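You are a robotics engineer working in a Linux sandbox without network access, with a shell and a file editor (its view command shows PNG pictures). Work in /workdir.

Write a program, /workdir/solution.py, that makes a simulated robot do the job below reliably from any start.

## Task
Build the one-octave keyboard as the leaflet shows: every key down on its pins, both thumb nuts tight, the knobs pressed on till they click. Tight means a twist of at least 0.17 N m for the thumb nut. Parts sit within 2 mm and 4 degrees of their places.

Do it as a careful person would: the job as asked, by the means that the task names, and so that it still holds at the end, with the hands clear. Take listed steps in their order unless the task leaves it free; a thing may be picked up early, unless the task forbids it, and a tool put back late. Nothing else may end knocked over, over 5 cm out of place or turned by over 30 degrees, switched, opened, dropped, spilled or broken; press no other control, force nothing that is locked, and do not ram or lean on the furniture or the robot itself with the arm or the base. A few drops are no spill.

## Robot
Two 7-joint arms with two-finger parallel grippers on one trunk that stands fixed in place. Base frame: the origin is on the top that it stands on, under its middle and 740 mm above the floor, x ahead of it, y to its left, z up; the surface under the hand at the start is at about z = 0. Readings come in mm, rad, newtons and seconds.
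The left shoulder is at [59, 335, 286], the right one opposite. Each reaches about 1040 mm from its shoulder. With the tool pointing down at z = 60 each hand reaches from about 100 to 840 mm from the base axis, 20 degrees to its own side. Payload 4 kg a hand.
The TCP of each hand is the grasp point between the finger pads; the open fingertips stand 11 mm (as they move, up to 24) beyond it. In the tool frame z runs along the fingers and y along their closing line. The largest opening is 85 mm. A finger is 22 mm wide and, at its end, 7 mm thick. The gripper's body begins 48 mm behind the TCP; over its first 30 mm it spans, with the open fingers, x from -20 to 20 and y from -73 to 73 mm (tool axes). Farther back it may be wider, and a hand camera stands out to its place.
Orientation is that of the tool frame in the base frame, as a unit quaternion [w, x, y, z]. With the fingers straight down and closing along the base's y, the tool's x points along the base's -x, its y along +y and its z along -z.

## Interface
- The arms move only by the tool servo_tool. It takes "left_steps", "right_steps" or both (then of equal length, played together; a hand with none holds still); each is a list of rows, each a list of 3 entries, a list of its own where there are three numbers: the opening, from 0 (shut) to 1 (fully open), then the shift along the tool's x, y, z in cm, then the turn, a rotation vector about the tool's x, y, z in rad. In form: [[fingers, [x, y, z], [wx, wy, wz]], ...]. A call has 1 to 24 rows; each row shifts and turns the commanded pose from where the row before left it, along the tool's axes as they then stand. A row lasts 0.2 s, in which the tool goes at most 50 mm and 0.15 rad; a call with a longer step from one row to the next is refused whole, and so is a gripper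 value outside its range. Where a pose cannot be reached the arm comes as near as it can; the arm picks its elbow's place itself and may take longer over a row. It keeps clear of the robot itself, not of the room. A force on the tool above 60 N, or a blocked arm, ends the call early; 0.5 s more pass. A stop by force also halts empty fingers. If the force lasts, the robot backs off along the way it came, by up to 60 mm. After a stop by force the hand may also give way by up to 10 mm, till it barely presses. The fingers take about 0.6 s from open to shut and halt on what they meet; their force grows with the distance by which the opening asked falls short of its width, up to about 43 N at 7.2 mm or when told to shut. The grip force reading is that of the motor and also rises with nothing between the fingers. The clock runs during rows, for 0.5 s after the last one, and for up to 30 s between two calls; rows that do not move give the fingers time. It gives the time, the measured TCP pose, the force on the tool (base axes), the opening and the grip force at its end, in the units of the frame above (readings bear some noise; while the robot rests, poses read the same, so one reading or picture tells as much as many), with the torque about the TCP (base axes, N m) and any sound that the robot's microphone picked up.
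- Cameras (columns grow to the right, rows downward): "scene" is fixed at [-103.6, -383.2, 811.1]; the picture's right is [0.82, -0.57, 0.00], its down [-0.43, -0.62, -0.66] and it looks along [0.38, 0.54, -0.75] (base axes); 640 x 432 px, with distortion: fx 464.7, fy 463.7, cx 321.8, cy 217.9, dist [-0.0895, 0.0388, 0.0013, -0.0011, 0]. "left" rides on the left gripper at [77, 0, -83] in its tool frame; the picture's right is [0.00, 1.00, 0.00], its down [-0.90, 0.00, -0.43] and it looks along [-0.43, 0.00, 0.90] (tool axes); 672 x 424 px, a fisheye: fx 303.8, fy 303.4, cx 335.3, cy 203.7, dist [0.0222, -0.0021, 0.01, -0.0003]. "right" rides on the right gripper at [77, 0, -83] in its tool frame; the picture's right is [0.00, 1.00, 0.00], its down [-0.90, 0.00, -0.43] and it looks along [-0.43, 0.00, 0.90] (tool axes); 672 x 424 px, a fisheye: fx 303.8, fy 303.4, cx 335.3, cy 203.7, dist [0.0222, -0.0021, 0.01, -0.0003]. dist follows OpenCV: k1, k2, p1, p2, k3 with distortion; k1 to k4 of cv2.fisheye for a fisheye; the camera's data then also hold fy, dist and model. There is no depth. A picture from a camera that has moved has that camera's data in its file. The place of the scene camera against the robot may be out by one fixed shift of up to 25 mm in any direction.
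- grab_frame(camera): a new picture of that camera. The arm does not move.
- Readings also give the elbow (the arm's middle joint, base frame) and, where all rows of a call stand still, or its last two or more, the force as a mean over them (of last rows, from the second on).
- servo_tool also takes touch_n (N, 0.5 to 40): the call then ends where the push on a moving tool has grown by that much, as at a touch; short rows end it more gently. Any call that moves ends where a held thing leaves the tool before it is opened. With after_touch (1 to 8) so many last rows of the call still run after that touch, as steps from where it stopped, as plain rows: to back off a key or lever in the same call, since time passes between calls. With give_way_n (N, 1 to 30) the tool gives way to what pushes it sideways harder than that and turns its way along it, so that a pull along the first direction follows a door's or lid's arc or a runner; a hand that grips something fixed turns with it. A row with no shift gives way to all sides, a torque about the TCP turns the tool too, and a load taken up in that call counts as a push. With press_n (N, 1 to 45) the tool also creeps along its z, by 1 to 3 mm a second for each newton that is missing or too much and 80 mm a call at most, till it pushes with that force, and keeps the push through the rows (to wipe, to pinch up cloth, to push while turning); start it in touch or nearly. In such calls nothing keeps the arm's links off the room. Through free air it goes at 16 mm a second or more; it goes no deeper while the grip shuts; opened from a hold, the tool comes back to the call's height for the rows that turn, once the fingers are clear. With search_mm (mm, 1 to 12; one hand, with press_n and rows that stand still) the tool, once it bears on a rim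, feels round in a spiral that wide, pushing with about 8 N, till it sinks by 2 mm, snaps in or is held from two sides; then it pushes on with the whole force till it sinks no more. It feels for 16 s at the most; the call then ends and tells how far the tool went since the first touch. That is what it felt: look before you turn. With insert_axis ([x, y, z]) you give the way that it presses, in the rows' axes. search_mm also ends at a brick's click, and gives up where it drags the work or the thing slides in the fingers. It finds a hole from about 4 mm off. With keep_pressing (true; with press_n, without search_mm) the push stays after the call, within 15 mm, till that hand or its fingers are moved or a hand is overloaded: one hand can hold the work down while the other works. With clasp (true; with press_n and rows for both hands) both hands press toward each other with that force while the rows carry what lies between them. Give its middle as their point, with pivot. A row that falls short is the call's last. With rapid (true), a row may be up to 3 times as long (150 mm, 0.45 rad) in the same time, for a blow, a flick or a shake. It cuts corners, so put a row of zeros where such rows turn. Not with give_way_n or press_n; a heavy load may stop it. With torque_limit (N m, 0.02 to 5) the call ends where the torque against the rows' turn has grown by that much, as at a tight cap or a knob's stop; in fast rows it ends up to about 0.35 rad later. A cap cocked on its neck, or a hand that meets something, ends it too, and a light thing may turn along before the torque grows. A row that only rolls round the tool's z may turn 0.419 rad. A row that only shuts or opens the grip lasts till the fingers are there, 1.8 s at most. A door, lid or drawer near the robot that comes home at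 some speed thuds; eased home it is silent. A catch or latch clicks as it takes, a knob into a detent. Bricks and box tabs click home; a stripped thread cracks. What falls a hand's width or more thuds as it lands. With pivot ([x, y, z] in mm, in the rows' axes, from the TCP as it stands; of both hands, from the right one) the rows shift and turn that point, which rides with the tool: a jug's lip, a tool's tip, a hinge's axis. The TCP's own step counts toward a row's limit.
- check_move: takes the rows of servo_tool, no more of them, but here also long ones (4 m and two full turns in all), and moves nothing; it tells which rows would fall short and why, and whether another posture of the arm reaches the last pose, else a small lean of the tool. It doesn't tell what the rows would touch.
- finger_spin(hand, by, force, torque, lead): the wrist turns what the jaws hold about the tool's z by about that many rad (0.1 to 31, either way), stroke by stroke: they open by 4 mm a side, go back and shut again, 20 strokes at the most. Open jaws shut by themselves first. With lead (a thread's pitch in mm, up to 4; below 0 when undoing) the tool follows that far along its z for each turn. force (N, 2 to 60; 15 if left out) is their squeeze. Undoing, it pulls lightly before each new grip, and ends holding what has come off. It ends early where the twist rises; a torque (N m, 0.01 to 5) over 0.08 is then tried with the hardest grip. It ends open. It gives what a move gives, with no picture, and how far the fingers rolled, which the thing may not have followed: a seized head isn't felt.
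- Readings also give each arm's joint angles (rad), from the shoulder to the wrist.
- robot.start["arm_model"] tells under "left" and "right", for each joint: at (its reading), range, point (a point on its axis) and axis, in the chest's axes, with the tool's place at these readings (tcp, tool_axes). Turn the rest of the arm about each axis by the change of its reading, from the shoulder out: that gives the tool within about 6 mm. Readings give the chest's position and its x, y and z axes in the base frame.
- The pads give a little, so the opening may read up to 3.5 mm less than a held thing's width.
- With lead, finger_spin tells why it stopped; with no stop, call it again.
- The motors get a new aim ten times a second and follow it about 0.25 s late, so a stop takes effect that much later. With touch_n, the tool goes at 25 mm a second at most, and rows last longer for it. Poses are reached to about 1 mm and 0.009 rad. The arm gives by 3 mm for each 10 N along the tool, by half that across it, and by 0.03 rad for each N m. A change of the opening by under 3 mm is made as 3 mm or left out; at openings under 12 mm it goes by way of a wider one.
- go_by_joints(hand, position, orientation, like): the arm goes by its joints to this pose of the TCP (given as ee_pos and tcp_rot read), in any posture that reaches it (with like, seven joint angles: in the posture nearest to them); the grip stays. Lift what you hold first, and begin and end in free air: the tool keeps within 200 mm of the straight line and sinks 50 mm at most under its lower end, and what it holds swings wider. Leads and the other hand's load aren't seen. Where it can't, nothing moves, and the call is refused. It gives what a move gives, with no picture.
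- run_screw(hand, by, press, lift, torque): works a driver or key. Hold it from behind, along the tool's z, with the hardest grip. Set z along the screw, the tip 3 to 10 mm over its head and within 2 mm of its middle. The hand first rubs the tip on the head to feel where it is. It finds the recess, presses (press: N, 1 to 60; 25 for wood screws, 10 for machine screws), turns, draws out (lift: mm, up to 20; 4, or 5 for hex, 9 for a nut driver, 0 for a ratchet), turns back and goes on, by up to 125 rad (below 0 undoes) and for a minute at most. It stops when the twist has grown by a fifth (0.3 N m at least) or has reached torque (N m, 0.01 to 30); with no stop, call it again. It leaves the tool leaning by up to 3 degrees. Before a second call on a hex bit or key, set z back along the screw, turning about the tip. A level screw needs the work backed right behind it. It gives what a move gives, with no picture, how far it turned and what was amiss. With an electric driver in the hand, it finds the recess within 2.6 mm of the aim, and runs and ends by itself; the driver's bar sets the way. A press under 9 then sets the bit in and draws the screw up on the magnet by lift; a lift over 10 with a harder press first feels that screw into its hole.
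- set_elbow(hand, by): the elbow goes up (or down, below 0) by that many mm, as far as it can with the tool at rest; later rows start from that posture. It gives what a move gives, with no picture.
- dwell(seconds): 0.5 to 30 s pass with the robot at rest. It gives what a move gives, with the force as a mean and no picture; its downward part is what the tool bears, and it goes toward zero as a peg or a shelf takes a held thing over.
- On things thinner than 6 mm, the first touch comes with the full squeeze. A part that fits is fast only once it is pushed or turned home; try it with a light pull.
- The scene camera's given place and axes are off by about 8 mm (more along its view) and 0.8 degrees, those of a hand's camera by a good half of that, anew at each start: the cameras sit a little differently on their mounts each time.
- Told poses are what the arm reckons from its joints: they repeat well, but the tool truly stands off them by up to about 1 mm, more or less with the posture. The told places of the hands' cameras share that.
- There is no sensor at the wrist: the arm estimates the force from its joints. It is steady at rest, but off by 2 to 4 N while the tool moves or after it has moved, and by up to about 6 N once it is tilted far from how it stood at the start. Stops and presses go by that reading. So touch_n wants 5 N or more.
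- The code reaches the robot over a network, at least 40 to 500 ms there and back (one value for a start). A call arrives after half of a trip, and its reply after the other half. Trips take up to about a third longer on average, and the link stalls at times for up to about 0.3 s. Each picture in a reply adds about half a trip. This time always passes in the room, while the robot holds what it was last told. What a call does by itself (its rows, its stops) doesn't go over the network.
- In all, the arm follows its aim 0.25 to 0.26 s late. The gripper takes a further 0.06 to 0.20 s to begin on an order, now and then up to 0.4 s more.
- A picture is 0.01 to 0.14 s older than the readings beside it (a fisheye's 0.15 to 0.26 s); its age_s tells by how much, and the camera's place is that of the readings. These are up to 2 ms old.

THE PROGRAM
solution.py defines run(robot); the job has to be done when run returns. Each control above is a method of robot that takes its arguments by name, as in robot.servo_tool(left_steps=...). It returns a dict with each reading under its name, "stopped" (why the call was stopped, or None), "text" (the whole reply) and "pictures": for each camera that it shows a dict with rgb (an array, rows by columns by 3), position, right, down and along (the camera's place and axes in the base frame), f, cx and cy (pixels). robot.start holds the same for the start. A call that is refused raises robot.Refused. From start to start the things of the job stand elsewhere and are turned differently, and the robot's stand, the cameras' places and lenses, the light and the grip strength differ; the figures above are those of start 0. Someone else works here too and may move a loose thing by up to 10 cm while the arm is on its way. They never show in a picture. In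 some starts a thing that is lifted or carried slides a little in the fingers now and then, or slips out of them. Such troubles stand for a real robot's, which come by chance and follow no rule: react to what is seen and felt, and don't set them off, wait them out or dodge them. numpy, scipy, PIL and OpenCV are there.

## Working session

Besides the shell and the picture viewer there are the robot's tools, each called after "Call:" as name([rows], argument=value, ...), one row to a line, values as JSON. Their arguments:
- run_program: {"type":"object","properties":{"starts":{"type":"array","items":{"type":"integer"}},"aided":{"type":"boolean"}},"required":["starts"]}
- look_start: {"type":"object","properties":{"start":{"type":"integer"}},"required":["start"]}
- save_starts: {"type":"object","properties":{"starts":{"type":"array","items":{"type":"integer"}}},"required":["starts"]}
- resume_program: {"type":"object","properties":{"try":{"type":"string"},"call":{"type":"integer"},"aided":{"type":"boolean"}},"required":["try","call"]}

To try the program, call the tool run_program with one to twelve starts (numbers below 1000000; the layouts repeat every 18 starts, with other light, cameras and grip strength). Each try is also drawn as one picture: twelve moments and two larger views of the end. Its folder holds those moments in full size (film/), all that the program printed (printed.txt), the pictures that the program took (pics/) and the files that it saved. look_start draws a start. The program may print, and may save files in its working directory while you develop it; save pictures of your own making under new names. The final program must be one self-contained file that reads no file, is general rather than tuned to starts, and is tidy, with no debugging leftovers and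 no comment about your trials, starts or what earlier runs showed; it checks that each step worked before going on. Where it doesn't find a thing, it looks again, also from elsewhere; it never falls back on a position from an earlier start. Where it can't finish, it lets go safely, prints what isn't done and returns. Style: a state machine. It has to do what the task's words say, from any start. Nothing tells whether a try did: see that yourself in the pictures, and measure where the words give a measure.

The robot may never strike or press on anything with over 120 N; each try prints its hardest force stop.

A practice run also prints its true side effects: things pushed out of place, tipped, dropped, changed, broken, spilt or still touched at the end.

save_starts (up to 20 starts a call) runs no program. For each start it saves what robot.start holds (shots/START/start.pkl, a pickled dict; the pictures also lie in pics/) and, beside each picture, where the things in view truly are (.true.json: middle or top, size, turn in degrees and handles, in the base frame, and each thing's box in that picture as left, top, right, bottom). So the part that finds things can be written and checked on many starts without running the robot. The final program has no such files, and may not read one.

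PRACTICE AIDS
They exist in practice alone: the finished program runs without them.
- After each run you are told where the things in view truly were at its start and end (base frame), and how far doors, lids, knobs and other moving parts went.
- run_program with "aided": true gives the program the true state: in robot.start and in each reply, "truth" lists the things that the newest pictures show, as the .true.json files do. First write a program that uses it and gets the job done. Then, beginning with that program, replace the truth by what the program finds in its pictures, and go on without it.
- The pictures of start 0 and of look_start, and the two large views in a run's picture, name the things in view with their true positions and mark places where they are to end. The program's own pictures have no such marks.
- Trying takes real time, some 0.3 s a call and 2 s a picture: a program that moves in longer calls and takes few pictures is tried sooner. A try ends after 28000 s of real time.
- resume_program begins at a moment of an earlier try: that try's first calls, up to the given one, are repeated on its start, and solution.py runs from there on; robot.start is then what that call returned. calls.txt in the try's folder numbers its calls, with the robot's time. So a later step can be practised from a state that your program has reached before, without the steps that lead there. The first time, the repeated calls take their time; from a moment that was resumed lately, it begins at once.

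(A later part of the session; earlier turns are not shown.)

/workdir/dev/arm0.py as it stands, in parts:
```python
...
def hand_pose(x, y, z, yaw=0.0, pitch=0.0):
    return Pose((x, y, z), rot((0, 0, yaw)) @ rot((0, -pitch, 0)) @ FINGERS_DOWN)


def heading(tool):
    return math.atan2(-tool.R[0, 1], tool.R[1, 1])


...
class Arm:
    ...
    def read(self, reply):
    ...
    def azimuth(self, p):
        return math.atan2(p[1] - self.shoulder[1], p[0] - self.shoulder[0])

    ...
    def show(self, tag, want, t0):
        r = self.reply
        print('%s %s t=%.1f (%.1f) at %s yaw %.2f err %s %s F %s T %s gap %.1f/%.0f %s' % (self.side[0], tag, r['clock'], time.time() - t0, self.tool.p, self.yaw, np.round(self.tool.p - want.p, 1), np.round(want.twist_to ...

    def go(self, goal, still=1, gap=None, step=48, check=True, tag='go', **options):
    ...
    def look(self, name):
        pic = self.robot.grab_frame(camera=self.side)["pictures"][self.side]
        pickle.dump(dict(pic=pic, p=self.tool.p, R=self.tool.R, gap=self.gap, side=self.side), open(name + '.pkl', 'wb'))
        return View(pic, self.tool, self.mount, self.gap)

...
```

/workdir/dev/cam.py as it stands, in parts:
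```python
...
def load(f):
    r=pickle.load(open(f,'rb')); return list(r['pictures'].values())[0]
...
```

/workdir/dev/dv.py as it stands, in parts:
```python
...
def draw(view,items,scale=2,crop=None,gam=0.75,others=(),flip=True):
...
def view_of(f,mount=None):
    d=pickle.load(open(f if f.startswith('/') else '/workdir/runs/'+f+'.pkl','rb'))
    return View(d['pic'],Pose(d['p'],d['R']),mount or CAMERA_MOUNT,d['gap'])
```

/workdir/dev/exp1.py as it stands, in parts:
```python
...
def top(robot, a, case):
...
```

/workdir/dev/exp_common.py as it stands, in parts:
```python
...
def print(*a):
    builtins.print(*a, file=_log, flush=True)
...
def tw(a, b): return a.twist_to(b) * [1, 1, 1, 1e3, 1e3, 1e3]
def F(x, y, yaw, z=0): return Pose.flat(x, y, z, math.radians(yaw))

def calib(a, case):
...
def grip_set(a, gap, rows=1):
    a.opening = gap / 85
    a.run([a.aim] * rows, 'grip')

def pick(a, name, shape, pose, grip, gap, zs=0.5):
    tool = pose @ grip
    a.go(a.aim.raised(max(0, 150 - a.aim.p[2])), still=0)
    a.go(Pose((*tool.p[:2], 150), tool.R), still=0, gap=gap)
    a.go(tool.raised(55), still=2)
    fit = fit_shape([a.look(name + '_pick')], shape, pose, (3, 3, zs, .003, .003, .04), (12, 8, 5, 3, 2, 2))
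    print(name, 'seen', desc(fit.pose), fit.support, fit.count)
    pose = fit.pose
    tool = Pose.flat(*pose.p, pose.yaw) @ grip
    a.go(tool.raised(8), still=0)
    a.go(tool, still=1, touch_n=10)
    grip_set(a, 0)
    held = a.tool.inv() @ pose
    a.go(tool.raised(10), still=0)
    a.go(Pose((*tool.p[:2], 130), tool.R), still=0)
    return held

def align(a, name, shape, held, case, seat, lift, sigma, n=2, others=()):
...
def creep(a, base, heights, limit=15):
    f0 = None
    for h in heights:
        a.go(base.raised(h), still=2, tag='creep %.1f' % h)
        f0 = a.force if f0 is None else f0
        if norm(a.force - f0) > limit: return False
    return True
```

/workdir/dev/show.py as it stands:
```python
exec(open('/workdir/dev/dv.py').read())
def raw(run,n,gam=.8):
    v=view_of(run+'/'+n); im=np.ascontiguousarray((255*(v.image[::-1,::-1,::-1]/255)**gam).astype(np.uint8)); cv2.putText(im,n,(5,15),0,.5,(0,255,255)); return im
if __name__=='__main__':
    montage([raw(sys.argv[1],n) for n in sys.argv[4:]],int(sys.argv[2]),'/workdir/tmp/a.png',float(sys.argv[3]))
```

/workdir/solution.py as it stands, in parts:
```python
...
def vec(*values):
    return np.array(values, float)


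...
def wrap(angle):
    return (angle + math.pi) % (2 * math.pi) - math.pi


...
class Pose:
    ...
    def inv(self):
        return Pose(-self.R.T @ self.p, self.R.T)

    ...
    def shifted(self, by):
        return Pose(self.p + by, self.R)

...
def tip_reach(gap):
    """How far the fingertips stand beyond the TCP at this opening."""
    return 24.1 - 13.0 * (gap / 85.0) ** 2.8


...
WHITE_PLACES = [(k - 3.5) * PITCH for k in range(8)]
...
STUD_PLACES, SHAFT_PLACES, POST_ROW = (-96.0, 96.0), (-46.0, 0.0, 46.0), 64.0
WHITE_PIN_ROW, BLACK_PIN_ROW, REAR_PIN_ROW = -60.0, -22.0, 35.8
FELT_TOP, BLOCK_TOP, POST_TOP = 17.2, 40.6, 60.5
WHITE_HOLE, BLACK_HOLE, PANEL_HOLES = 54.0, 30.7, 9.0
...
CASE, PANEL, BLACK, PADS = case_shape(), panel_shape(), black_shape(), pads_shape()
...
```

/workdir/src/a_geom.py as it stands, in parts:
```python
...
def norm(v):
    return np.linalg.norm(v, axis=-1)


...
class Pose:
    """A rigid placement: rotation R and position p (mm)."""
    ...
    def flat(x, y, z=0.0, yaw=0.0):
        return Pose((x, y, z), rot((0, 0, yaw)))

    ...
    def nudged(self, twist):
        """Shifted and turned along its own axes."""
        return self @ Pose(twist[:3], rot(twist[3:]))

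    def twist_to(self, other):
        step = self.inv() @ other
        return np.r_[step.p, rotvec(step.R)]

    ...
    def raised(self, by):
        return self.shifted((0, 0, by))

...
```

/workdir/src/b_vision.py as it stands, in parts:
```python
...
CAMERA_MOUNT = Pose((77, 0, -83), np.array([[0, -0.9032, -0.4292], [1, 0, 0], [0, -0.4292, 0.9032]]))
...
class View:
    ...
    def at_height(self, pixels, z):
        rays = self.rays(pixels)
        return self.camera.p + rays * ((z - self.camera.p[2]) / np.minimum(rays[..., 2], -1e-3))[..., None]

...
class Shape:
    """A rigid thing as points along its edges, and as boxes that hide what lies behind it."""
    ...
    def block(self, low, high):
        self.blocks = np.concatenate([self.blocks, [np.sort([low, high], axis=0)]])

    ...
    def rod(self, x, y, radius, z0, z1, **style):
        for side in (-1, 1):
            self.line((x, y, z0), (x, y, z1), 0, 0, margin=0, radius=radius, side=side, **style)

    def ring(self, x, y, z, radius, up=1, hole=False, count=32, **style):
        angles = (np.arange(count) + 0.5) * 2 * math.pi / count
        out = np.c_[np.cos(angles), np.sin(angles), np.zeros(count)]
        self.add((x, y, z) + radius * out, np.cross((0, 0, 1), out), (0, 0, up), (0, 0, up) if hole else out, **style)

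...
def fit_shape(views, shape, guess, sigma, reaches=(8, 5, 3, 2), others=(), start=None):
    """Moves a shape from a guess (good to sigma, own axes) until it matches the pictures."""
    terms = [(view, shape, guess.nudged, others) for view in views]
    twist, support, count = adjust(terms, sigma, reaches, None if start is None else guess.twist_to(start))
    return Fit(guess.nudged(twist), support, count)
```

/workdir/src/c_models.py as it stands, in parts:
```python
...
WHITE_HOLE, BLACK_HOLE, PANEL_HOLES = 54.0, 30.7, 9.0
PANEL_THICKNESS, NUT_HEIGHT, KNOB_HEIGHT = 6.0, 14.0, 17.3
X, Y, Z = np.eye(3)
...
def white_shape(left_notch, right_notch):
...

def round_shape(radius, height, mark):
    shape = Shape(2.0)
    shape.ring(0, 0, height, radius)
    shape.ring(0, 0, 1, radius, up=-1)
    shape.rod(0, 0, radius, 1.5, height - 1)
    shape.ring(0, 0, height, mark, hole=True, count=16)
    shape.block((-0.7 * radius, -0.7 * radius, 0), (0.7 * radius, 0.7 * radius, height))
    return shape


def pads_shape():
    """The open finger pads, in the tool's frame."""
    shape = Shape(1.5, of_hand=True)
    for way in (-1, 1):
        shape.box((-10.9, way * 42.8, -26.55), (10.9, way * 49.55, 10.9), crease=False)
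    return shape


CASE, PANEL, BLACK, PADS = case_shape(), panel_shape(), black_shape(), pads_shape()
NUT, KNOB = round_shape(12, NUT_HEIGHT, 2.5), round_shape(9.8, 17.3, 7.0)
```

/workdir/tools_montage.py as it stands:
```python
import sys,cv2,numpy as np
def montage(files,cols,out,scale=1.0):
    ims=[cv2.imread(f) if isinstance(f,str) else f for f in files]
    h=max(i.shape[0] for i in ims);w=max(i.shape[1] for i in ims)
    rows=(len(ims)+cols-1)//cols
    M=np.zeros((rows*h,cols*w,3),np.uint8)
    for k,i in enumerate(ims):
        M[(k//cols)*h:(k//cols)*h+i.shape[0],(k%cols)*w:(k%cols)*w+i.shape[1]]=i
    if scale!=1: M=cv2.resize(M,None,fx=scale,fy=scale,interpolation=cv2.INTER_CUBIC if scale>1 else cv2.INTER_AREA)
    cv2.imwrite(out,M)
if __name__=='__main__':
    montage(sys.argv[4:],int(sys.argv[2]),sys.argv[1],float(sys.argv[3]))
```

View /workdir/tmp/a.png

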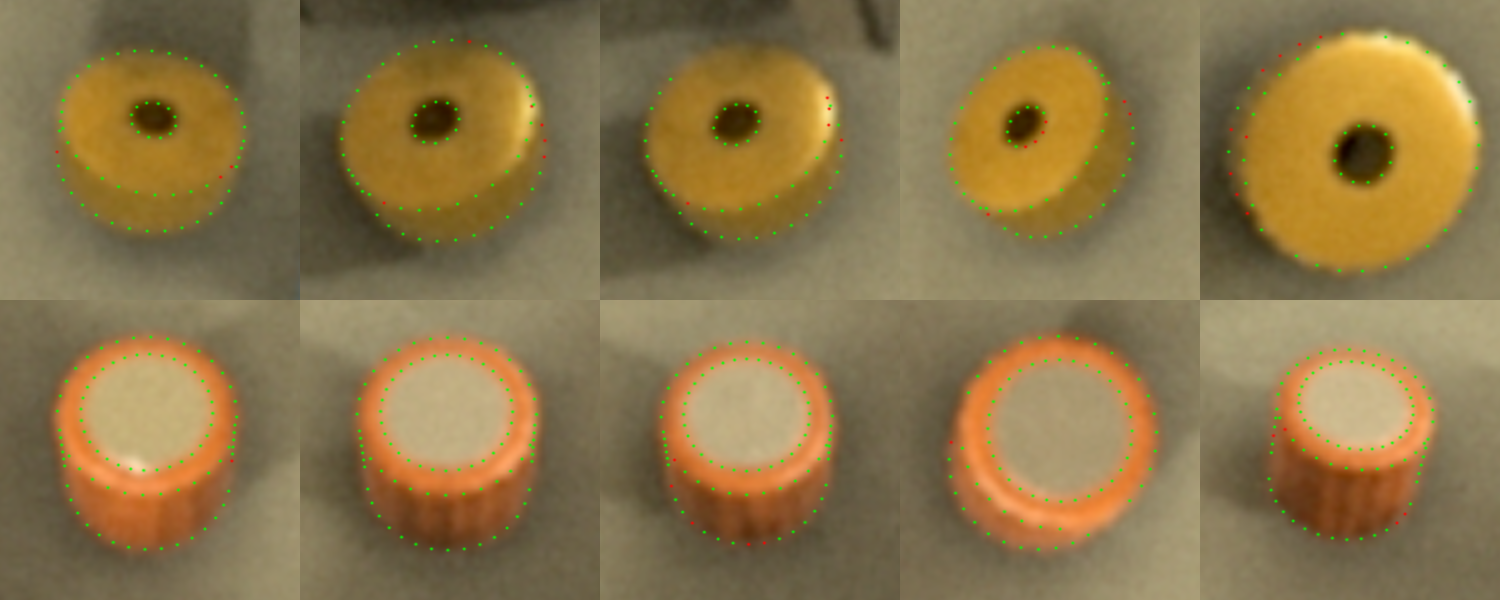

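```bash
cd /workdir; python3 - <<'E'
s=open('src/c_models.py').read()
i=s.index('def round_shape'); j=s.index('def pads_shape')
s=s[:i]+'''def round_shape(radius, bottom, rim, mark_radius, mark_height):
    """An upright cylinder with a round mark on its top."""
    shape = Shape(2.0)
    shape.ring(0, 0, rim, radius)
    shape.ring(0, 0, bottom, radius, up=-1)
    shape.rod(0, 0, radius, bottom + 0.5, rim - 0.5)
    shape.ring(0, 0, mark_height, mark_radius, hole=True, count=round(4 * mark_radius))
    shape.block((-0.7 * radius, -0.7 * radius, bottom), (0.7 * radius, 0.7 * radius, rim))
    return shape


'''+s[j:]
s=s.replace("round_shape(12, NUT_HEIGHT, 2.5), round_shape(9.8, 17.3, 7.0)","round_shape(11.8, 6, NUT_HEIGHT, 2.9, NUT_HEIGHT), round_shape(9.95, 1, 16.4, 7.3, KNOB_HEIGHT)").replace("14.0, 17.3","14.0, 17.0")
open('src/c_models.py','w').write(s)
s=open('dev/exp_common.py').read()
s=s.replace("""    a.go(Pose((*tool.p[:2], 150), tool.R), still=0, gap=gap)
    a.go(tool.raised(55), still=2)
    fit = fit_shape([a.look(name + '_pick')], shape, pose, (3, 3, zs, .003, .003, .04), (12, 8, 5, 3, 2, 2))
""","""    assert a.go(Pose((*tool.p[:2], 150), tool.R), still=0, gap=gap)
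    assert a.go(tool.raised(55), still=2)
    v = a.look(name + '_pick')
    if shape in (NUT, KNOB):
        im = cv2.GaussianBlur(v.image, (0, 0), 1); r, g, b = im[..., 0], im[..., 1], im[..., 2] + 1
        m = (r > 2 * b) & (r > 70) & ((g > .65 * r) if shape is NUT else (g < .62 * r) & (r > 140))
        n, lab, st, cen = cv2.connectedComponentsWithStats(m.astype(np.uint8))
        ps = [v.at_height(c, 12) for c, s in zip(cen[1:], st[1:]) if s[4] > 150]
        p = min(ps, key=lambda p: norm(p - pose.p)); pose = Pose((*p[:2], 0), pose.R)
    fit = fit_shape([v], shape, pose, (3, 3, zs, .003, .003, .04), (12, 8, 5, 3, 2, 2))
    if fit.support < .5: raise RuntimeError('lost ' + name)
""")
s=s.replace("""    a.go(tool.raised(8), still=0)
    a.go(tool, still=1""","""    a.go(tool.raised(55), still=0)
    assert a.go(tool.raised(8), still=0)
    a.go(tool, still=1""")
open('dev/exp_common.py','w').write(s)
E
cat > tmp/t.py <<'E'
exec(open('dev/dv.py').read())
M=pickle.load(open('tmp/mounts0.pkl','rb'))
V=[view_of('004_start0/%s%s'%(s,n),CAMERA_MOUNT.nudged(M[s])) for s in 'lr' for n in ('s0','s1','s2')]
for x,y,yaw in ((313,-132,-95),(148,150,83),(252,407,-103),(340,-255,-88),(191,-133,8),(268,335,-95),(337,-195,-87),(197,259,-117)):
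    print(x,y,[(l,r,round(fit_shape(V,white_shape(l,r),Pose.flat(x,y,0,math.radians(yaw)),(2,2,.3,.002,.002,.02),(3,2,2)).support,2)) for l in (0,1) for r in (0,1)])
E
python3 tmp/t.py
```

```text
313 -132 [(0, 0, np.float64(0.72)), (0, 1, np.float64(0.84)), (1, 0, np.float64(0.53)), (1, 1, np.float64(0.64))]
148 150 [(0, 0, np.float64(0.63)), (0, 1, np.float64(0.78)), (1, 0, np.float64(0.65)), (1, 1, np.float64(0.81))]
252 407 [(0, 0, np.float64(0.67)), (0, 1, np.float64(0.49)), (1, 0, np.float64(0.84)), (1, 1, np.float64(0.67))]
340 -255 [(0, 0, np.float64(0.75)), (0, 1, np.float64(0.85)), (1, 0, np.float64(0.48)), (1, 1, np.float64(0.58))]
191 -133 [(0, 0, np.float64(0.56)), (0, 1, np.float64(0.69)), (1, 0, np.float64(0.71)), (1, 1, np.float64(0.84))]
268 335 [(0, 0, np.float64(0.53)), (0, 1, np.float64(0.66)), (1, 0, np.float64(0.7)), (1, 1, np.float64(0.86))]
337 -195 [(0, 0, np.float64(0.75)), (0, 1, np.float64(0.54)), (1, 0, np.float64(0.94)), (1, 1, np.float64(0.72))]
197 259 [(0, 0, np.float64(0.91)), (0, 1, np.float64(0.7)), (1, 0, np.float64(0.68)), (1, 1, np.float64(0.5))]
```

```bash
cd /workdir; cat > dev/exp2.py <<'E'

def pinch(x, y, low, head, pitch=0.0, gap=12):
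    p = hand_pose(0, 0, 0, head, pitch)
    return p.shifted(vec(x, y, low + 11 * abs(math.sin(pitch))) - p((0, 0, tip_reach(gap))))

def press(a, name, spot, yaw, force):
    a.opening = 0
    a.go(hand_pose(*spot[:2], a.aim.p[2], yaw), still=2)
    a.go(hand_pose(*spot[:2], spot[2] + 24 + 10, yaw), still=0)
    a.go(hand_pose(*spot[:2], spot[2] + 24 - 14, yaw), still=0, touch_n=force, tag='press ' + name)
    a.go(a.aim, still=2, tag='rest')
    print('   tip-spot', a.tool.p[2] - 24.1 - spot[2])
    a.go(a.aim.raised(50), still=2)

def keys(robot, a, case, jobs):
    placed = []
    for name, shape, pose, seat, grip, gap, low in jobs:
        held = pick(a, name, shape, pose, grip, gap)
        held, case = align(a, name, shape, held, case, seat, 26, (.3, 1.5, .7, .015, .003, .004), others=placed, n=1)
        base = case @ seat @ held.inv()
        a.go(base.raised(26), still=1)
        a.go(base.raised(low), still=2, touch_n=7, tag='insert')
        a.look(name + '_down')
        grip_set(a, a.gap + 4)
        a.go(a.aim.raised(50), still=2)
        for k in range(2):
            v = a.look(name + '_after%d' % k)
            f = fit_shape([v], shape, case @ seat, (1, 1, 4, .03, .02, .02), (10, 6, 4, 3, 2), others=[(s, case @ p) for s, p in placed])
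            print(name, 'after', tw(case @ seat, f.pose), f.support)
            if k or low < 3: break
            press(a, name, (case @ seat)((0, 5, 16)), heading(a.aim), 10)
        placed.append((shape, seat))
    return case

def top(robot, a, case):
    seat = Pose((0, POST_ROW - PANEL_HOLES, BLOCK_TOP))
    held = pick(a, 'panel', PANEL, F(468, 55, -94, 17), pinch(-23.5, 0, 0, -math.pi if a.sign < 0 else 0, 0, 58), 76)
    held, case = align(a, 'panel', PANEL, held, case, seat, 32, (1.5, .5, 1, .01, .015, .006), n=1)
    base = case @ seat @ held.inv()
    a.go(base.raised(24), still=1)
    a.go(base.raised(-2), still=2, touch_n=7, tag='insert')
    a.look('panel_down')
    grip_set(a, 68)
    a.go(a.aim.raised(60), still=2)
    v = a.look('panel_after')
    f = fit_shape([v], PANEL, case @ seat, (1, 1, 4, .03, .02, .02), (10, 6, 4, 3, 2))
    print('panel after', tw(case @ seat, f.pose), f.support)
    return case

def rounds(robot, a, case, what):
    for name, xy, u, mode in what:
        nut = name.startswith('nut'); shape = NUT if nut else KNOB
        yaw = math.degrees(a.azimuth(xy) + a.sign * 2.0)
        held = pick(a, name, shape, F(*xy, yaw), hand_pose(0, 0, 24 + (4 if nut else 4)), 40)
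        spot = case(vec(u, POST_ROW, POST_TOP))
        seat = case.inv() @ Pose.flat(*spot, a.azimuth(spot) + a.sign * (3.5 if nut else 1.6))
        held, case = align(a, name, shape, held, case, seat, 8, (1.5, .3, .7, .001, .001, .001), others=[(PANEL, Pose((0, 55, BLOCK_TOP)))], n=1)
        base = case @ seat @ held.inv()
        a.go(base.raised(4), still=1)
        if nut:
            creep(a, base, (1, 0, -1, -2, -3, -4, -5, -6, -7, -8, -9, -10, -11, -12, -13, -14, -15, -16, -17, -18), 5)
            a.look(name + '_down')
            for k in range(4):
                t0 = time.time()
                r = robot.finger_spin(hand=a.side, by=mode, force=15, torque=0.25, lead=1.5)
                a.read(r); a.aim = a.tool; a.yaw += wrap(heading(a.aim) - a.yaw); a.show('spin', base, t0)
                a.look(name + '_spun%d' % k)
        elif mode == 0:
            creep(a, base, (-10, -14, -17, -19, -21, -23, -25, -27, -29, -31), 42)
        elif mode == 1:
            a.go(base.raised(-12), still=0, touch_n=8)
            a.go(base.raised(-35), still=0, touch_n=38)
            a.go(a.aim, still=2)
        else:
            a.go(base.raised(-12), still=0, touch_n=8)
            grip_set(a, 40)
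            a.go(a.aim.raised(30), still=0)
            press(a, name, spot + (0, 0, 3), heading(a.aim), 35)
        a.look(name + '_down')
        grip_set(a, 40)
        a.go(a.aim.raised(50), still=2)
        v = a.look(name + '_after')
        f = fit_shape([v], shape, (case @ seat).raised(-13), (.3, .3, 4, .001, .001, .001), (10, 6, 4, 3, 2))
        print(name, 'after', case.inv()(f.pose.p), f.support)

def run(robot):
    L, R = Arm(robot, 'left'), Arm(robot, 'right')
    which = round(robot.start['pictures']['scene']['f'])
    a, b = (L, R) if which in (465, 475) else (R, L)
    for x in (a, b): x.go(x.aim.raised(max(0, 310 - x.aim.p[2])), still=0)
    b.go(hand_pose(330, b.sign * 550, 310, b.sign * 1.0), still=0)
    case = calib(a, F(330, 80, -90))
    W = lambda k: Pose((WHITE_PLACES[k], REAR_PIN_ROW - WHITE_HOLE, FELT_TOP))
    H = math.pi / 2
    if which == 465:
        keys(robot, a, case, [('C', white_shape(0, 1), F(313, -132, -95), W(0), pinch(-2.8, 15, 9, H), 34, -2),
                              ('D', white_shape(1, 1), F(268, 335, -95), W(1), pinch(0, 15, 8, -H, .25), 30, -2),
                              ('E', white_shape(1, 0), F(337, -195, -87), W(2), pinch(2.8, 15, 9, -H), 34, -2),
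                              ('F', white_shape(0, 1), F(340, -255, -88), W(3), pinch(-2.8, 15, 9, H), 34, 8),
                              ('C2', white_shape(0, 0), F(197, 259, -117), W(7), pinch(0, 15, 7, -H, .4), 40, 0)])
    elif which == 475:
        rounds(robot, a, case, [('knob0', (340, -70), 0, 0), ('knob1', (286, -74), 46, 1), ('knob2', (450, -105), -46, 2)])
    elif which == 440:
        case = top(robot, a, case)
        rounds(robot, a, case, [('nut0', (530, -204), 96, 20)])
    a.go(a.aim.raised(100))
E
cat src/*.py dev/arm0.py dev/exp_common.py dev/exp2.py > solution.py; python3 -c "import solution"; rm -f log.txt
```

```text
(no output)
```

Call:
run_program(starts=[0,18,36])

```text
start 0: the program ran to its end; ended at 144 s after 159 calls; force stops 0; side effects: none; picture: runs/007_start0/film.png
truly, at the start (base frame, mm): keyboard case middle [330.0, 80.0, 30.0], turned -90.0 degrees; white piano key middle [313.0, -132.0, 8.0], turned -95.0 degrees; white piano key middle [148.0, 150.0, 8.0], turned 83.0 degrees; white piano key middle [252.0, 407.0, 8.0], turned -103.0 degrees; white piano key middle [340.0, -255.0, 8.0], turned -88.0 degrees; white piano key middle [191.0, -133.0, 8.0], turned 8.0 degrees; white piano key middle [268.0, 335.0, 8.0], turned -95.0 degrees; white piano key middle [337.0, -195.0, 8.0], turned -87.0 degrees; white piano key middle [197.0, 259.0, 8.0], turned -117.0 degrees; black piano key middle [539.0, 406.0, 14.0], turned 96.0 degrees; black piano key middle [347.0, 256.0, 14.0], turned -118.0 degrees; black piano key middle [473.0, 219.0, 14.0], turned -109.0 degrees; black piano key middle [451.0, 325.0, 14.0], turned -102.0 degrees; black piano key middle [397.0, 460.0, 14.0], turned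 -166.0 degrees; top panel middle [468.0, 55.0, 16.0], turned -94.0 degrees; thumb nut middle [436.0, -260.0, 7.0], turned 3.0 degrees
truly, at the end (base frame, mm): keyboard case middle [330.0, 80.0, 30.0], turned -90.0 degrees; white piano key middle [312.0, 163.0, 25.0], turned -90.0 degrees; white piano key middle [148.0, 150.0, 8.0], turned 83.0 degrees; white piano key middle [252.0, 407.0, 8.0], turned -103.0 degrees; white piano key middle [312.0, 92.0, 25.0], turned -90.0 degrees; white piano key middle [191.0, -133.0, 8.0], turned 8.0 degrees; white piano key middle [313.0, 138.0, 25.0], turned -90.0 degrees; white piano key middle [312.0, 115.0, 25.0], turned -90.0 degrees; white piano key middle [313.0, -3.0, 25.0], turned -90.0 degrees; black piano key middle [539.0, 406.0, 14.0], turned 96.0 degrees; black piano key middle [347.0, 256.0, 14.0], turned -118.0 degrees; black piano key middle [473.0, 219.0, 14.0], turned -109.0 degrees; black piano key middle [451.0, 325.0, 14.0], turned -102.0 degrees; black piano key middle [397.0, 460.0, 14.0], turned -166.0 degrees; top panel middle [468.0, 55.0, 16.0], turned -94.0 degrees; thumb nut middle [436.0, -260.0, 7.0], turned 3.0 degrees

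start 18: the program ran to its end; ended at 279 s after 80 calls; force stops 0; side effects: none; picture: runs/007_start18/film.png
truly, at the start (base frame, mm): keyboard case middle [330.0, 80.0, 30.0], turned -90.0 degrees; white piano key middle [313.0, -132.0, 8.0], turned -95.0 degrees; white piano key middle [148.0, 150.0, 8.0], turned 83.0 degrees; white piano key middle [252.0, 407.0, 8.0], turned -103.0 degrees; white piano key middle [340.0, -255.0, 8.0], turned -88.0 degrees; white piano key middle [191.0, -133.0, 8.0], turned 8.0 degrees; white piano key middle [268.0, 335.0, 8.0], turned -95.0 degrees; white piano key middle [337.0, -195.0, 8.0], turned -87.0 degrees; white piano key middle [197.0, 259.0, 8.0], turned -117.0 degrees; black piano key middle [539.0, 406.0, 14.0], turned 96.0 degrees; black piano key middle [347.0, 256.0, 14.0], turned -118.0 degrees; black piano key middle [473.0, 219.0, 14.0], turned -109.0 degrees; black piano key middle [451.0, 325.0, 14.0], turned -102.0 degrees; black piano key middle [397.0, 460.0, 14.0], turned -166.0 degrees; top panel middle [468.0, 55.0, 16.0], turned -94.0 degrees; thumb nut middle [436.0, -260.0, 7.0], turned 3.0 degrees
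truly, at the end (base frame, mm): keyboard case middle [330.0, 80.0, 30.0], turned -90.0 degrees; white piano key middle [313.0, -132.0, 8.0], turned -95.0 degrees; white piano key middle [148.0, 150.0, 8.0], turned 83.0 degrees; white piano key middle [252.0, 407.0, 8.0], turned -103.0 degrees; white piano key middle [340.0, -255.0, 8.0], turned -88.0 degrees; white piano key middle [191.0, -133.0, 8.0], turned 8.0 degrees; white piano key middle [268.0, 335.0, 8.0], turned -95.0 degrees; white piano key middle [337.0, -195.0, 8.0], turned -87.0 degrees; white piano key middle [197.0, 259.0, 8.0], turned -117.0 degrees; black piano key middle [539.0, 406.0, 14.0], turned 96.0 degrees; black piano key middle [347.0, 256.0, 14.0], turned -118.0 degrees; black piano key middle [473.0, 219.0, 14.0], turned -109.0 degrees; black piano key middle [451.0, 325.0, 14.0], turned -102.0 degrees; black piano key middle [397.0, 460.0, 14.0], turned -166.0 degrees; top panel middle [385.0, 81.0, 41.0], turned -90.0 degrees; thumb nut middle [436.0, -260.0, 7.0], turned 3.0 degrees

start 36: the program ran to its end; ended at 125 s after 118 calls; force stops 0; side effects: none; picture: runs/007_start36/film.png
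truly, at the start (base frame, mm): keyboard case middle [330.0, 80.0, 30.0], turned -90.0 degrees; white piano key middle [313.0, -132.0, 8.0], turned -95.0 degrees; white piano key middle [147.0, 150.0, 8.0], turned 83.0 degrees; white piano key middle [251.0, 407.0, 8.0], turned -103.0 degrees; white piano key middle [340.0, -255.0, 8.0], turned -88.0 degrees; white piano key middle [191.0, -133.0, 8.0], turned 8.0 degrees; white piano key middle [268.0, 335.0, 8.0], turned -95.0 degrees; white piano key middle [338.0, -195.0, 8.0], turned -86.0 degrees; white piano key middle [197.0, 259.0, 8.0], turned -117.0 degrees; black piano key middle [539.0, 406.0, 14.0], turned 96.0 degrees; black piano key middle [346.0, 256.0, 14.0], turned -118.0 degrees; black piano key middle [473.0, 219.0, 14.0], turned -109.0 degrees; black piano key middle [451.0, 325.0, 14.0], turned -102.0 degrees; black piano key middle [397.0, 460.0, 14.0], turned -166.0 degrees; top panel middle [468.0, 55.0, 16.0], turned -94.0 degrees; thumb nut middle [436.0, -260.0, 7.0], turned 3.0 degrees
truly, at the end (base frame, mm): keyboard case middle [330.0, 80.0, 30.0], turned -90.0 degrees; white piano key middle [313.0, -132.0, 8.0], turned -95.0 degrees; white piano key middle [147.0, 150.0, 8.0], turned 83.0 degrees; white piano key middle [251.0, 407.0, 8.0], turned -103.0 degrees; white piano key middle [340.0, -255.0, 8.0], turned -88.0 degrees; white piano key middle [191.0, -133.0, 8.0], turned 8.0 degrees; white piano key middle [268.0, 335.0, 8.0], turned -95.0 degrees; white piano key middle [338.0, -195.0, 8.0], turned -86.0 degrees; white piano key middle [197.0, 259.0, 8.0], turned -117.0 degrees; black piano key middle [539.0, 406.0, 14.0], turned 96.0 degrees; black piano key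 middle [346.0, 256.0, 14.0], turned -118.0 degrees; black piano key middle [473.0, 219.0, 14.0], turned -109.0 degrees; black piano key middle [451.0, 325.0, 14.0], turned -102.0 degrees; black piano key middle [397.0, 460.0, 14.0], turned -166.0 degrees; top panel middle [468.0, 55.0, 16.0], turned -94.0 degrees; thumb nut middle [436.0, -260.0, 7.0], turned 3.0 degrees
```

```bash
cd /workdir; for s in 0 18 36; do echo == $s; grep -v "^check" runs/007_start$s/log.txt | sed 's/T \[[^]]*\] //; s/yaw [-0-9.]* err/err/' | cut -c1-420 | grep -v " go t=.*[0-9] $" | grep -v "grip t=.*/0 $"; grep "short" runs/007_start$s/log.txt | cut -c1-300; done
```

```text
== 0
mount [-2.21 -1.6   0.95 -9.    5.04  2.71] [329.86  80.12   0.26] yaw -89.94 rv [2. 1.] 0.8555012
C seen [ 312.99 -131.76    0.27] yaw -94.65 rv [-0.  1.] 1.0 157
l grip t=29.4 (1.7) at [ 328.7 -129.6   33.8] err [0.5 0.6 0.5] [-4.  4.  3.] F [0.2 1.  1.3] gap 16.8/43 
C held change [-0.62  0.2  -0.45  5.74 -0.96  0.23] 0.9917355 120
C case change [-0.    0.08 -0.56 -0.5   2.55 -1.05] 0.83110976 543
C off [-1.27 -0.53  0.02  1.7  -1.72 -0.99]
l insert t=38.4 (1.9) at [326.9 165.2  51.2] err [-0.3  0.1  2.3] [ 2. -4.  1.] F [-0.5  0.2  0.5] gap 16.8/42 ["stopped in row 3 (left hand): the force on the tool changed by as much as was asked; the commanded pose now lies on the row's line, as far along as the tool got"]
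C after [-0.04 -0.36  0.78 -6.57  0.43 -5.46] 0.9793165
D seen [267.61 335.27  -0.02] yaw -95.39 rv [-0. -0.] 0.92977464 174
l grip t=53.1 (0.9) at [288.4 333.   33.4] err [-0.1 -0.3 -0.6] [-3.  1.  3.] F [-0.3  0.  -0.7] gap 11.2/42 
D held change [ 0.18 -0.61 -0.25 -2.79  0.21 -0.89] 0.8902439 73
D case change [-0.15  0.29  0.53 -2.94  0.62 -2.89] 0.6999071 420
D off [ 1.04 -0.97 -0.88  1.03 -1.53  2.7 ]
l insert t=61.7 (2.1) at [333.4 138.5  50.4] err [-0.3 -0.3  1.1] [-2. -1. -2.] F [-0.4 -0.2  2.8] gap 11.2/42 
D after [ 0.56  0.11 -0.1   6.18  5.84  3.94] 0.81343055
E seen [ 337.13 -194.72    0.  ] yaw -86.56 rv [0. 1.] 0.982659 170
l grip t=75.5 (0.9) at [ 352.3 -196.9   34.5] err [ 0.  -0.3  1.5] [-0.  2. -2.] F [-0.7  0.9 -0.7] gap 16.8/43 
E held change [-0.01  0.1  -0.03 -3.63  0.07 -0.94] 0.9423077 98
E case change [-0.05 -0.38 -0.05  0.   -1.39  4.51] 0.7008266 361
E off [ 0.27  1.    0.25 -2.84 -4.06 -2.61]
l insert t=84.3 (2.6) at [327.2 112.   51.5] err [ 0.7 -0.5  1.5] [-4. -3.  3.] F [-0.4  0.2  1.1] gap 16.8/43 ["stopped in row 3 (left hand): the force on the tool changed by as much as was asked; the commanded pose now lies on the row's line, as far along as the tool got"]
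E after [0.41 0.73 0.36 6.33 1.75 0.51] 0.903703
F seen [ 339.39 -254.56    0.05] yaw -87.71 rv [ 0. -0.] 1.0 157
l grip t=99.3 (1.2) at [ 354.  -250.9   34.5] err [-0.3  0.3  1.4] [2. 4. 4.] F [ 0.8 -0.2  0.8] gap 16.8/42 
F held change [-0.21  0.4  -0.32  8.96 -0.31 -0.61] 1.0 121
F case change [ 0.35  0.08 -0.17  1.65 -0.11 -0.63] 0.8471613 324
F off [-0.24  0.3  -0.14  5.23 -0.5  -1.69]
l insert t=108.1 (2.7) at [326.7  94.8  60.2] err [0.3 0.2 0.3] [2. 3. 2.] F [-0.6  0.7 -0.8] gap 16.8/43 
F after [ 0.06  0.3   0.43 -2.64  0.2  -5.39] 0.9672131
l press F t=114.9 (2.1) at [316.9  92.3  56.8] err [ 0.2  0.6 13.6] [0. 4. 2.] F [-0.9  0.9  0.5] gap 0.0/33 ["stopped in row 1 (left hand): the force on the tool changed by as much as was asked; the commanded pose now lies on the row's line, as far along as the tool got"]
l rest t=116.1 (2.5) at [317.9  91.6  56.8] err [ 1.2 -0.1  0. ] [2. 4. 2.] F [-0.8  0.3 -0.2] gap 0.0/34 
   tip-spot -0.5282485956050849
F after [-0.07  0.24  0.54 -1.55 -0.53 -3.35] 1.0
C2 seen [196.69 258.75  -0.06] yaw -117.50 rv [-0. -1.] 0.97050864 174
l grip t=128.9 (1.0) at [219.1 247.1  33. ] err [ 0.8 -0.4 -0.4] [-3. -4.  3.] F [ 0.  -0.3 -1.5] gap 22.3/42 
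C2 held change [-0.12 -0.35 -0.17 -4.06 -0.33 -1.75] 0.89498484 127
C2 case change [-0.07  0.18 -0.59 -0.86 -0.17 -3.84] 0.63461536 209
C2 off [ 0.49 -0.09  0.45 -8.76 -3.49 -1.86]
l insert t=139.0 (2.8) at [337.   -2.2  49.8] err [-0.2  0.1 -0.2] [-5. -2.  1.] F [-0.7 -0.6 -0.2] gap 22.3/43 
C2 after [ 0.32 -0.23  0.24 10.69 -0.77  0.56] 0.8366185
== 18
mount [-3.39  0.6  -7.29  6.52  4.25  2.17] [329.87  80.17  -0.06] yaw -89.98 rv [2. 2.] 0.81851405
panel seen [467.27  54.71  17.5 ] yaw -93.67 rv [ 1. -0.] 0.9554075 207
r grip t=38.9 (1.7) at [469.2  78.   37.7] err [ 0.4 -0.2  0.6] [-0. -3. -3.] F [-1.2  0.7  3.2] gap 58.0/32 
panel held change [ 0.05  0.35 -0.49  2.73  9.24 -0.25] 0.8034003 153
panel case change [ 0.04 -0.56 -0.1   0.38  0.07  1.73] 0.86255497 299
panel off [ 0.47  0.69 -1.32  2.14  8.73 -2.7 ]
r insert t=48.5 (2.1) at [384.9 104.   61.9] err [0.6 0.1 2.9] [-1. -6.  3.] F [-0.7  0.   1. ] gap 58.0/32 ["stopped in row 3 (right hand): the force on the tool changed by as much as was asked; the commanded pose now lies on the row's line, as far along as the tool got"]
panel after [ -0.01   0.43   1.21 -20.24   7.77  -3.56] 0.8107738
nut0 seen [ 529.92 -203.93    0.05] yaw -99.58 rv [-0.  0.] 0.8125 52
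r grip t=65.8 (1.8) at [ 530.  -204.1   25.7] err [ 0.1 -0.2 -2.4] [6. 5. 1.] F [-0.2 -0.7  0.4] gap 24.0/33 
nut0 held change [ 0.19  0.01  0.06 -0.01  0.01 -0.  ] 0.82394505 39
nut0 case change [-0.39 -0.19 -0.17  0.76 -0.13 -1.  ] 0.800578 259
nut0 off [-0.24  0.63 -0.51 -8.77  3.27 -0.84]
r creep 1.0 t=75.7 (1.7) at [393.  -15.3  86.6] err [-0.1  0.1 -0.5] [9. 3. 1.] F [-1.3  1.7 -0.1] gap 24.0/32 
r creep 0.0 t=77.1 (1.7) at [393.2 -15.1  86.2] err [0.1 0.3 0.1] [11.  4.  1.] F [-1.1  1.1  1. ] gap 24.0/33 
r creep -1.0 t=78.5 (2.3) at [393.2 -15.1  86.2] err [0.1 0.3 1.1] [9. 3. 1.] F [-1.3  0.8  2.4] gap 24.0/33 
r creep -2.0 t=79.9 (1.8) at [393.2 -15.1  86.1] err [0.1 0.3 2. ] [9. 3. 1.] F [-1.9  0.3  4.5] gap 24.0/33 
r creep -3.0 t=81.2 (1.7) at [393.3 -15.1  86.1] err [0.2 0.3 3. ] [9. 3. 1.] F [-2.4 -0.1  6.3] gap 24.0/33 
r spin t=143.2 (78.0) at [394.1 -16.1  75.5] err [  1.   -0.7 -10.6] [  -20.    -9. -2961.] F [-0.9  0.2  1.7] gap 36.0/0 ['fingers rolled: 15.882', 'strokes: 6']
r spin t=213.8 (96.6) at [394.  -15.9  72.8] err [  0.9  -0.5 -13.3] [  -20.   -21. -2955.] F [-1.   0.5  0.8] gap 34.0/0 ['fingers rolled: 15.708', 'strokes: 6']
r spin t=263.9 (70.6) at [392.9 -15.8  71.9] err [ -0.2  -0.4 -14.2] [-14.  12. 193.] F [-0.6  0.4 -0.3] gap 34.0/0 ['fingers rolled: 7.191', 'strokes: 5', 'stopped: the twist at the wrist rose to the torque asked for']
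r spin t=276.1 (16.1) at [393.6 -15.8  72. ] err [  0.5  -0.4 -14.1] [-10.  11. 393.] F [-0.9  1.1 -0.3] gap 34.0/0 ['fingers rolled: 0.035', 'strokes: 2', 'stopped: the twist at the wrist rose to the torque asked for']
nut0 after [96.07 64.   46.67] 0.5465626
check [393.6 -15.8 122. ] {'stopped': None, 'text': 'right hand would fall short: row 9, 10, 11, 12, 13, 14, 15 (row 9: joint 7 at its end (1 is at the shoulder); short by 3.0 mm and 0.349 rad; another posture of the arm reaches the last pose)', 'right hand would fall short': 'row 9, 10, 11, 12, 13,
check [393.6 -15.8 172. ] {'stopped': None, 'text': 'right hand would fall short: row 9, 10, 11, 12, 13, 14, 15 (row 9: joint 6, 7 at its end (1 is at the shoulder); short by 5.0 mm and 0.332 rad; another posture of the arm reaches the last pose)', 'right hand would fall short': 'row 9, 10, 11, 12, 
== 36
mount [  1.48   2.71 -11.39  -7.94   5.58   5.37] [329.99  80.2    0.05] yaw -89.93 rv [-0.  1.] 0.8593985
knob0 seen [340.06 -70.37  -0.08] yaw 59.66 rv [-0.  0.] 0.9655172 84
l grip t=41.1 (1.1) at [339.6 -70.7  25.8] err [-0.5 -0.3 -2.1] [-0.  4.  3.] F [-0.4  1.3 -0.9] gap 19.6/35 
knob0 held change [-0.13  0.17 -0.11 -0.02  0.03 -0.  ] 0.93505424 60
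knob0 case change [ 0.1   0.08 -0.02  0.26 -0.04 -1.44] 0.8585709 398
knob0 off [ 0.    0.63 -2.47  0.97 -2.44  0.57]
l creep -10.0 t=49.6 (1.4) at [394.   79.8  75.7] err [ 0.3 -0.  -0.9] [-1. -2. -1.] F [0.2 0.6 2.2] gap 19.6/35 
l creep -14.0 t=50.9 (2.1) at [394.1  79.6  75.5] err [ 0.4 -0.2  2.9] [-2. -5. -1.] F [-1.5  2.1 10.7] gap 19.6/35 
l creep -17.0 t=52.3 (1.6) at [393.7  80.   74.5] err [-0.   0.2  4.9] [-0. -4. -1.] F [-4.   3.8 16.5] gap 19.6/35 ['heard: snap']
l creep -19.0 t=53.6 (1.5) at [393.7  80.   74.3] err [-0.   0.2  6.7] [ 1. -6. -1.] F [-4.8  4.5 20.5] gap 19.6/35 
l creep -21.0 t=54.9 (1.5) at [393.7  79.9  72.7] err [-0.   0.1  7.1] [ 1. -6. -1.] F [-5.6  3.8 20.5] gap 19.6/35 
l creep -23.0 t=56.2 (2.4) at [393.8  79.8  70.9] err [ 0.1 -0.   7.3] [ 1. -6. -1.] F [-4.8  3.7 20.9] gap 19.6/35 
l creep -25.0 t=57.5 (1.8) at [393.8  79.8  70.7] err [ 0.1 -0.   9.1] [ 3. -5. -1.] F [-5.7  4.5 25. ] gap 19.6/34 
l creep -27.0 t=58.8 (1.7) at [393.8  79.8  70.6] err [ 0.1 -0.  11. ] [ 0. -9.  0.] F [-6.5  5.3 29.4] gap 19.6/35 
l creep -29.0 t=60.2 (1.5) at [393.8  79.7  65.9] err [ 0.1 -0.1  8.3] [ 1. -6. -1.] F [-5.4  4.8 23.7] gap 19.6/35 
l creep -31.0 t=61.5 (2.4) at [393.8  79.6  65.7] err [ 0.1 -0.2 10.1] [ 0. -9. -1.] F [-6.3  5.5 27.6] gap 19.6/35 
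knob0 after [-0.1  63.81 48.72] 0.954023
knob1 seen [286.12 -73.94  -0.12] yaw 53.91 rv [-0.  0.] 0.9531082 82
l grip t=76.3 (1.1) at [285.2 -73.5  26.1] err [-0.9  0.4 -1.8] [-3. -4.  3.] F [-0.4 -0.5  1.1] gap 19.6/35 
knob1 held change [ 0.2   0.64  0.09 -0.1   0.02  0.  ] 0.81270087 50
knob1 case change [ 0.2  -0.03  0.21  0.11  0.52  2.6 ] 0.8373924 469
knob1 off [ 0.3   1.17 -2.41  1.77 -4.65 -1.19]
l go t=84.8 (1.7) at [393.6  34.   75.6] err [0.1 0.1 0.7] [-3. -7.  1.] F [0.6 0.8 1.6] gap 19.6/35 ["stopped in row 1 (left hand): the force on the tool changed by as much as was asked; the commanded pose now lies on the row's line, as far along as the tool got"]
l go t=86.5 (1.9) at [393.7  34.   64.5] err [ 0.2  0.1 12.6] [ 3. -0.  1.] F [-4.3  3.4 27.5] gap 19.6/35 ['heard: snap']
knob1 after [46.04 63.99 48.24] 0.9885057
knob2 seen [ 450.72 -104.9    -0.13] yaw 66.53 rv [-0. -0.] 0.9532385 82
l grip t=101.3 (1.2) at [ 450.3 -104.8   27.9] err [-0.4  0.1  0. ] [ 1. -2.  3.] F [-1.7  0.1  0.2] gap 19.6/35 
knob2 held change [-0.16  0.26 -0.02 -0.04  0.01 -0.  ] 0.8847116 57
knob2 case change [-0.43  0.04 -0.21  0.03  0.11 -0.34] 0.77864975 254
knob2 off [-0.09 -0.05  0.33  0.68 -2.56 -0.53]
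l press knob2 t=116.6 (2.5) at [394.6 125.5  89. ] err [ 0.7 -0.5 15.2] [ 4. -7.  5.] F [-0.5 -0.6  2.1] gap 0.0/25 ['heard: snap', "stopped in row 1 (left hand): the force on the tool changed by as much as was asked; the commanded pose now lies on the row's line, as far along as the tool got"]
l rest t=117.9 (2.1) at [394.2 126.5  89.4] err [0.3 0.5 0.4] [2. 1. 2.] F [-0.2 -0.7 -0.7] gap 0.0/24 
   tip-spot 1.471511646986606
knob2 after [-45.99  63.94  48.19] 1.0
```

```bash
cd /workdir
cat > tmp/t.py <<'E'
exec(open('dev/show.py').read().split("if __name__")[0])
R='007_start18/'
mr=CAMERA_MOUNT.nudged(pickle.load(open('runs/'+R+'mount_r.pkl','rb')))
case=Pose.flat(329.9,80.2,0,-math.pi/2); seat=Pose((0,55,40.6)); ims=[]
for n in ('panel_after','nut0_hover0','nut0_down','nut0_spun0','nut0_spun1','nut0_spun3','nut0_after'):
    v=view_of(R+n,mr)
    c=fit_shape([v],CASE,case,(1,1,.5,.002,.002,.005),(5,3,2,2),others=[(PANEL,case@seat)]).pose
    p=fit_shape([v],PANEL,c@seat,(.5,.5,2,.03,.01,.005),(5,3,2,2))
    nn=fit_shape([v],NUT,c@Pose((96,64,v.tool.p[2]-25.7 if 'after' not in n else 47)),(.3,.3,4,.001,.001,.001),(10,5,3,2,2))
    print(n,(c@seat).twist_to(p.pose)*[1,1,1,1e3,1e3,1e3],round(p.support,2),c.inv()(nn.pose.p),round(nn.support,2),v.tool.p[2])
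    ims.append(draw(v,[(PANEL,p.pose),(NUT,nn.pose)],scale=3,crop=(c((70,64,47)),640,560)))
montage(ims[1:],3,'tmp/a.png')
E
python3 tmp/t.py
```

```text
panel_after [  0.126   0.19    0.908 -18.746   3.873  -2.688] 0.78 [96.002 64.    47.068] 0.01 122.2
nut0_hover0 [ 0.178  0.481  0.833 -1.933  4.463 -3.185] 0.73 [96.315 64.139 68.21 ] 0.75 93.6
nut0_down [-0.64   0.215  0.506 -8.899  4.019 -7.001] 0.79 [96.003 64.11  46.938] 0.7 72.0
nut0_spun0 [-0.25  -0.021  1.02  21.428  4.204  0.57 ] 0.78 [95.782 63.844 50.435] 0.86 75.5
nut0_spun1 [ 0.77  -0.268  1.612 16.983  3.576 -0.12 ] 0.79 [95.828 63.827 47.639] 0.78 72.8
nut0_spun3 [-0.527  0.264  0.508 -8.259  4.786 -6.813] 0.78 [95.902 64.124 46.749] 0.77 72.0
nut0_after [-0.604  0.325  0.533 -7.548  4.89  -6.271] 0.76 [96.104 64.112 46.758] 0.62 72.0
```

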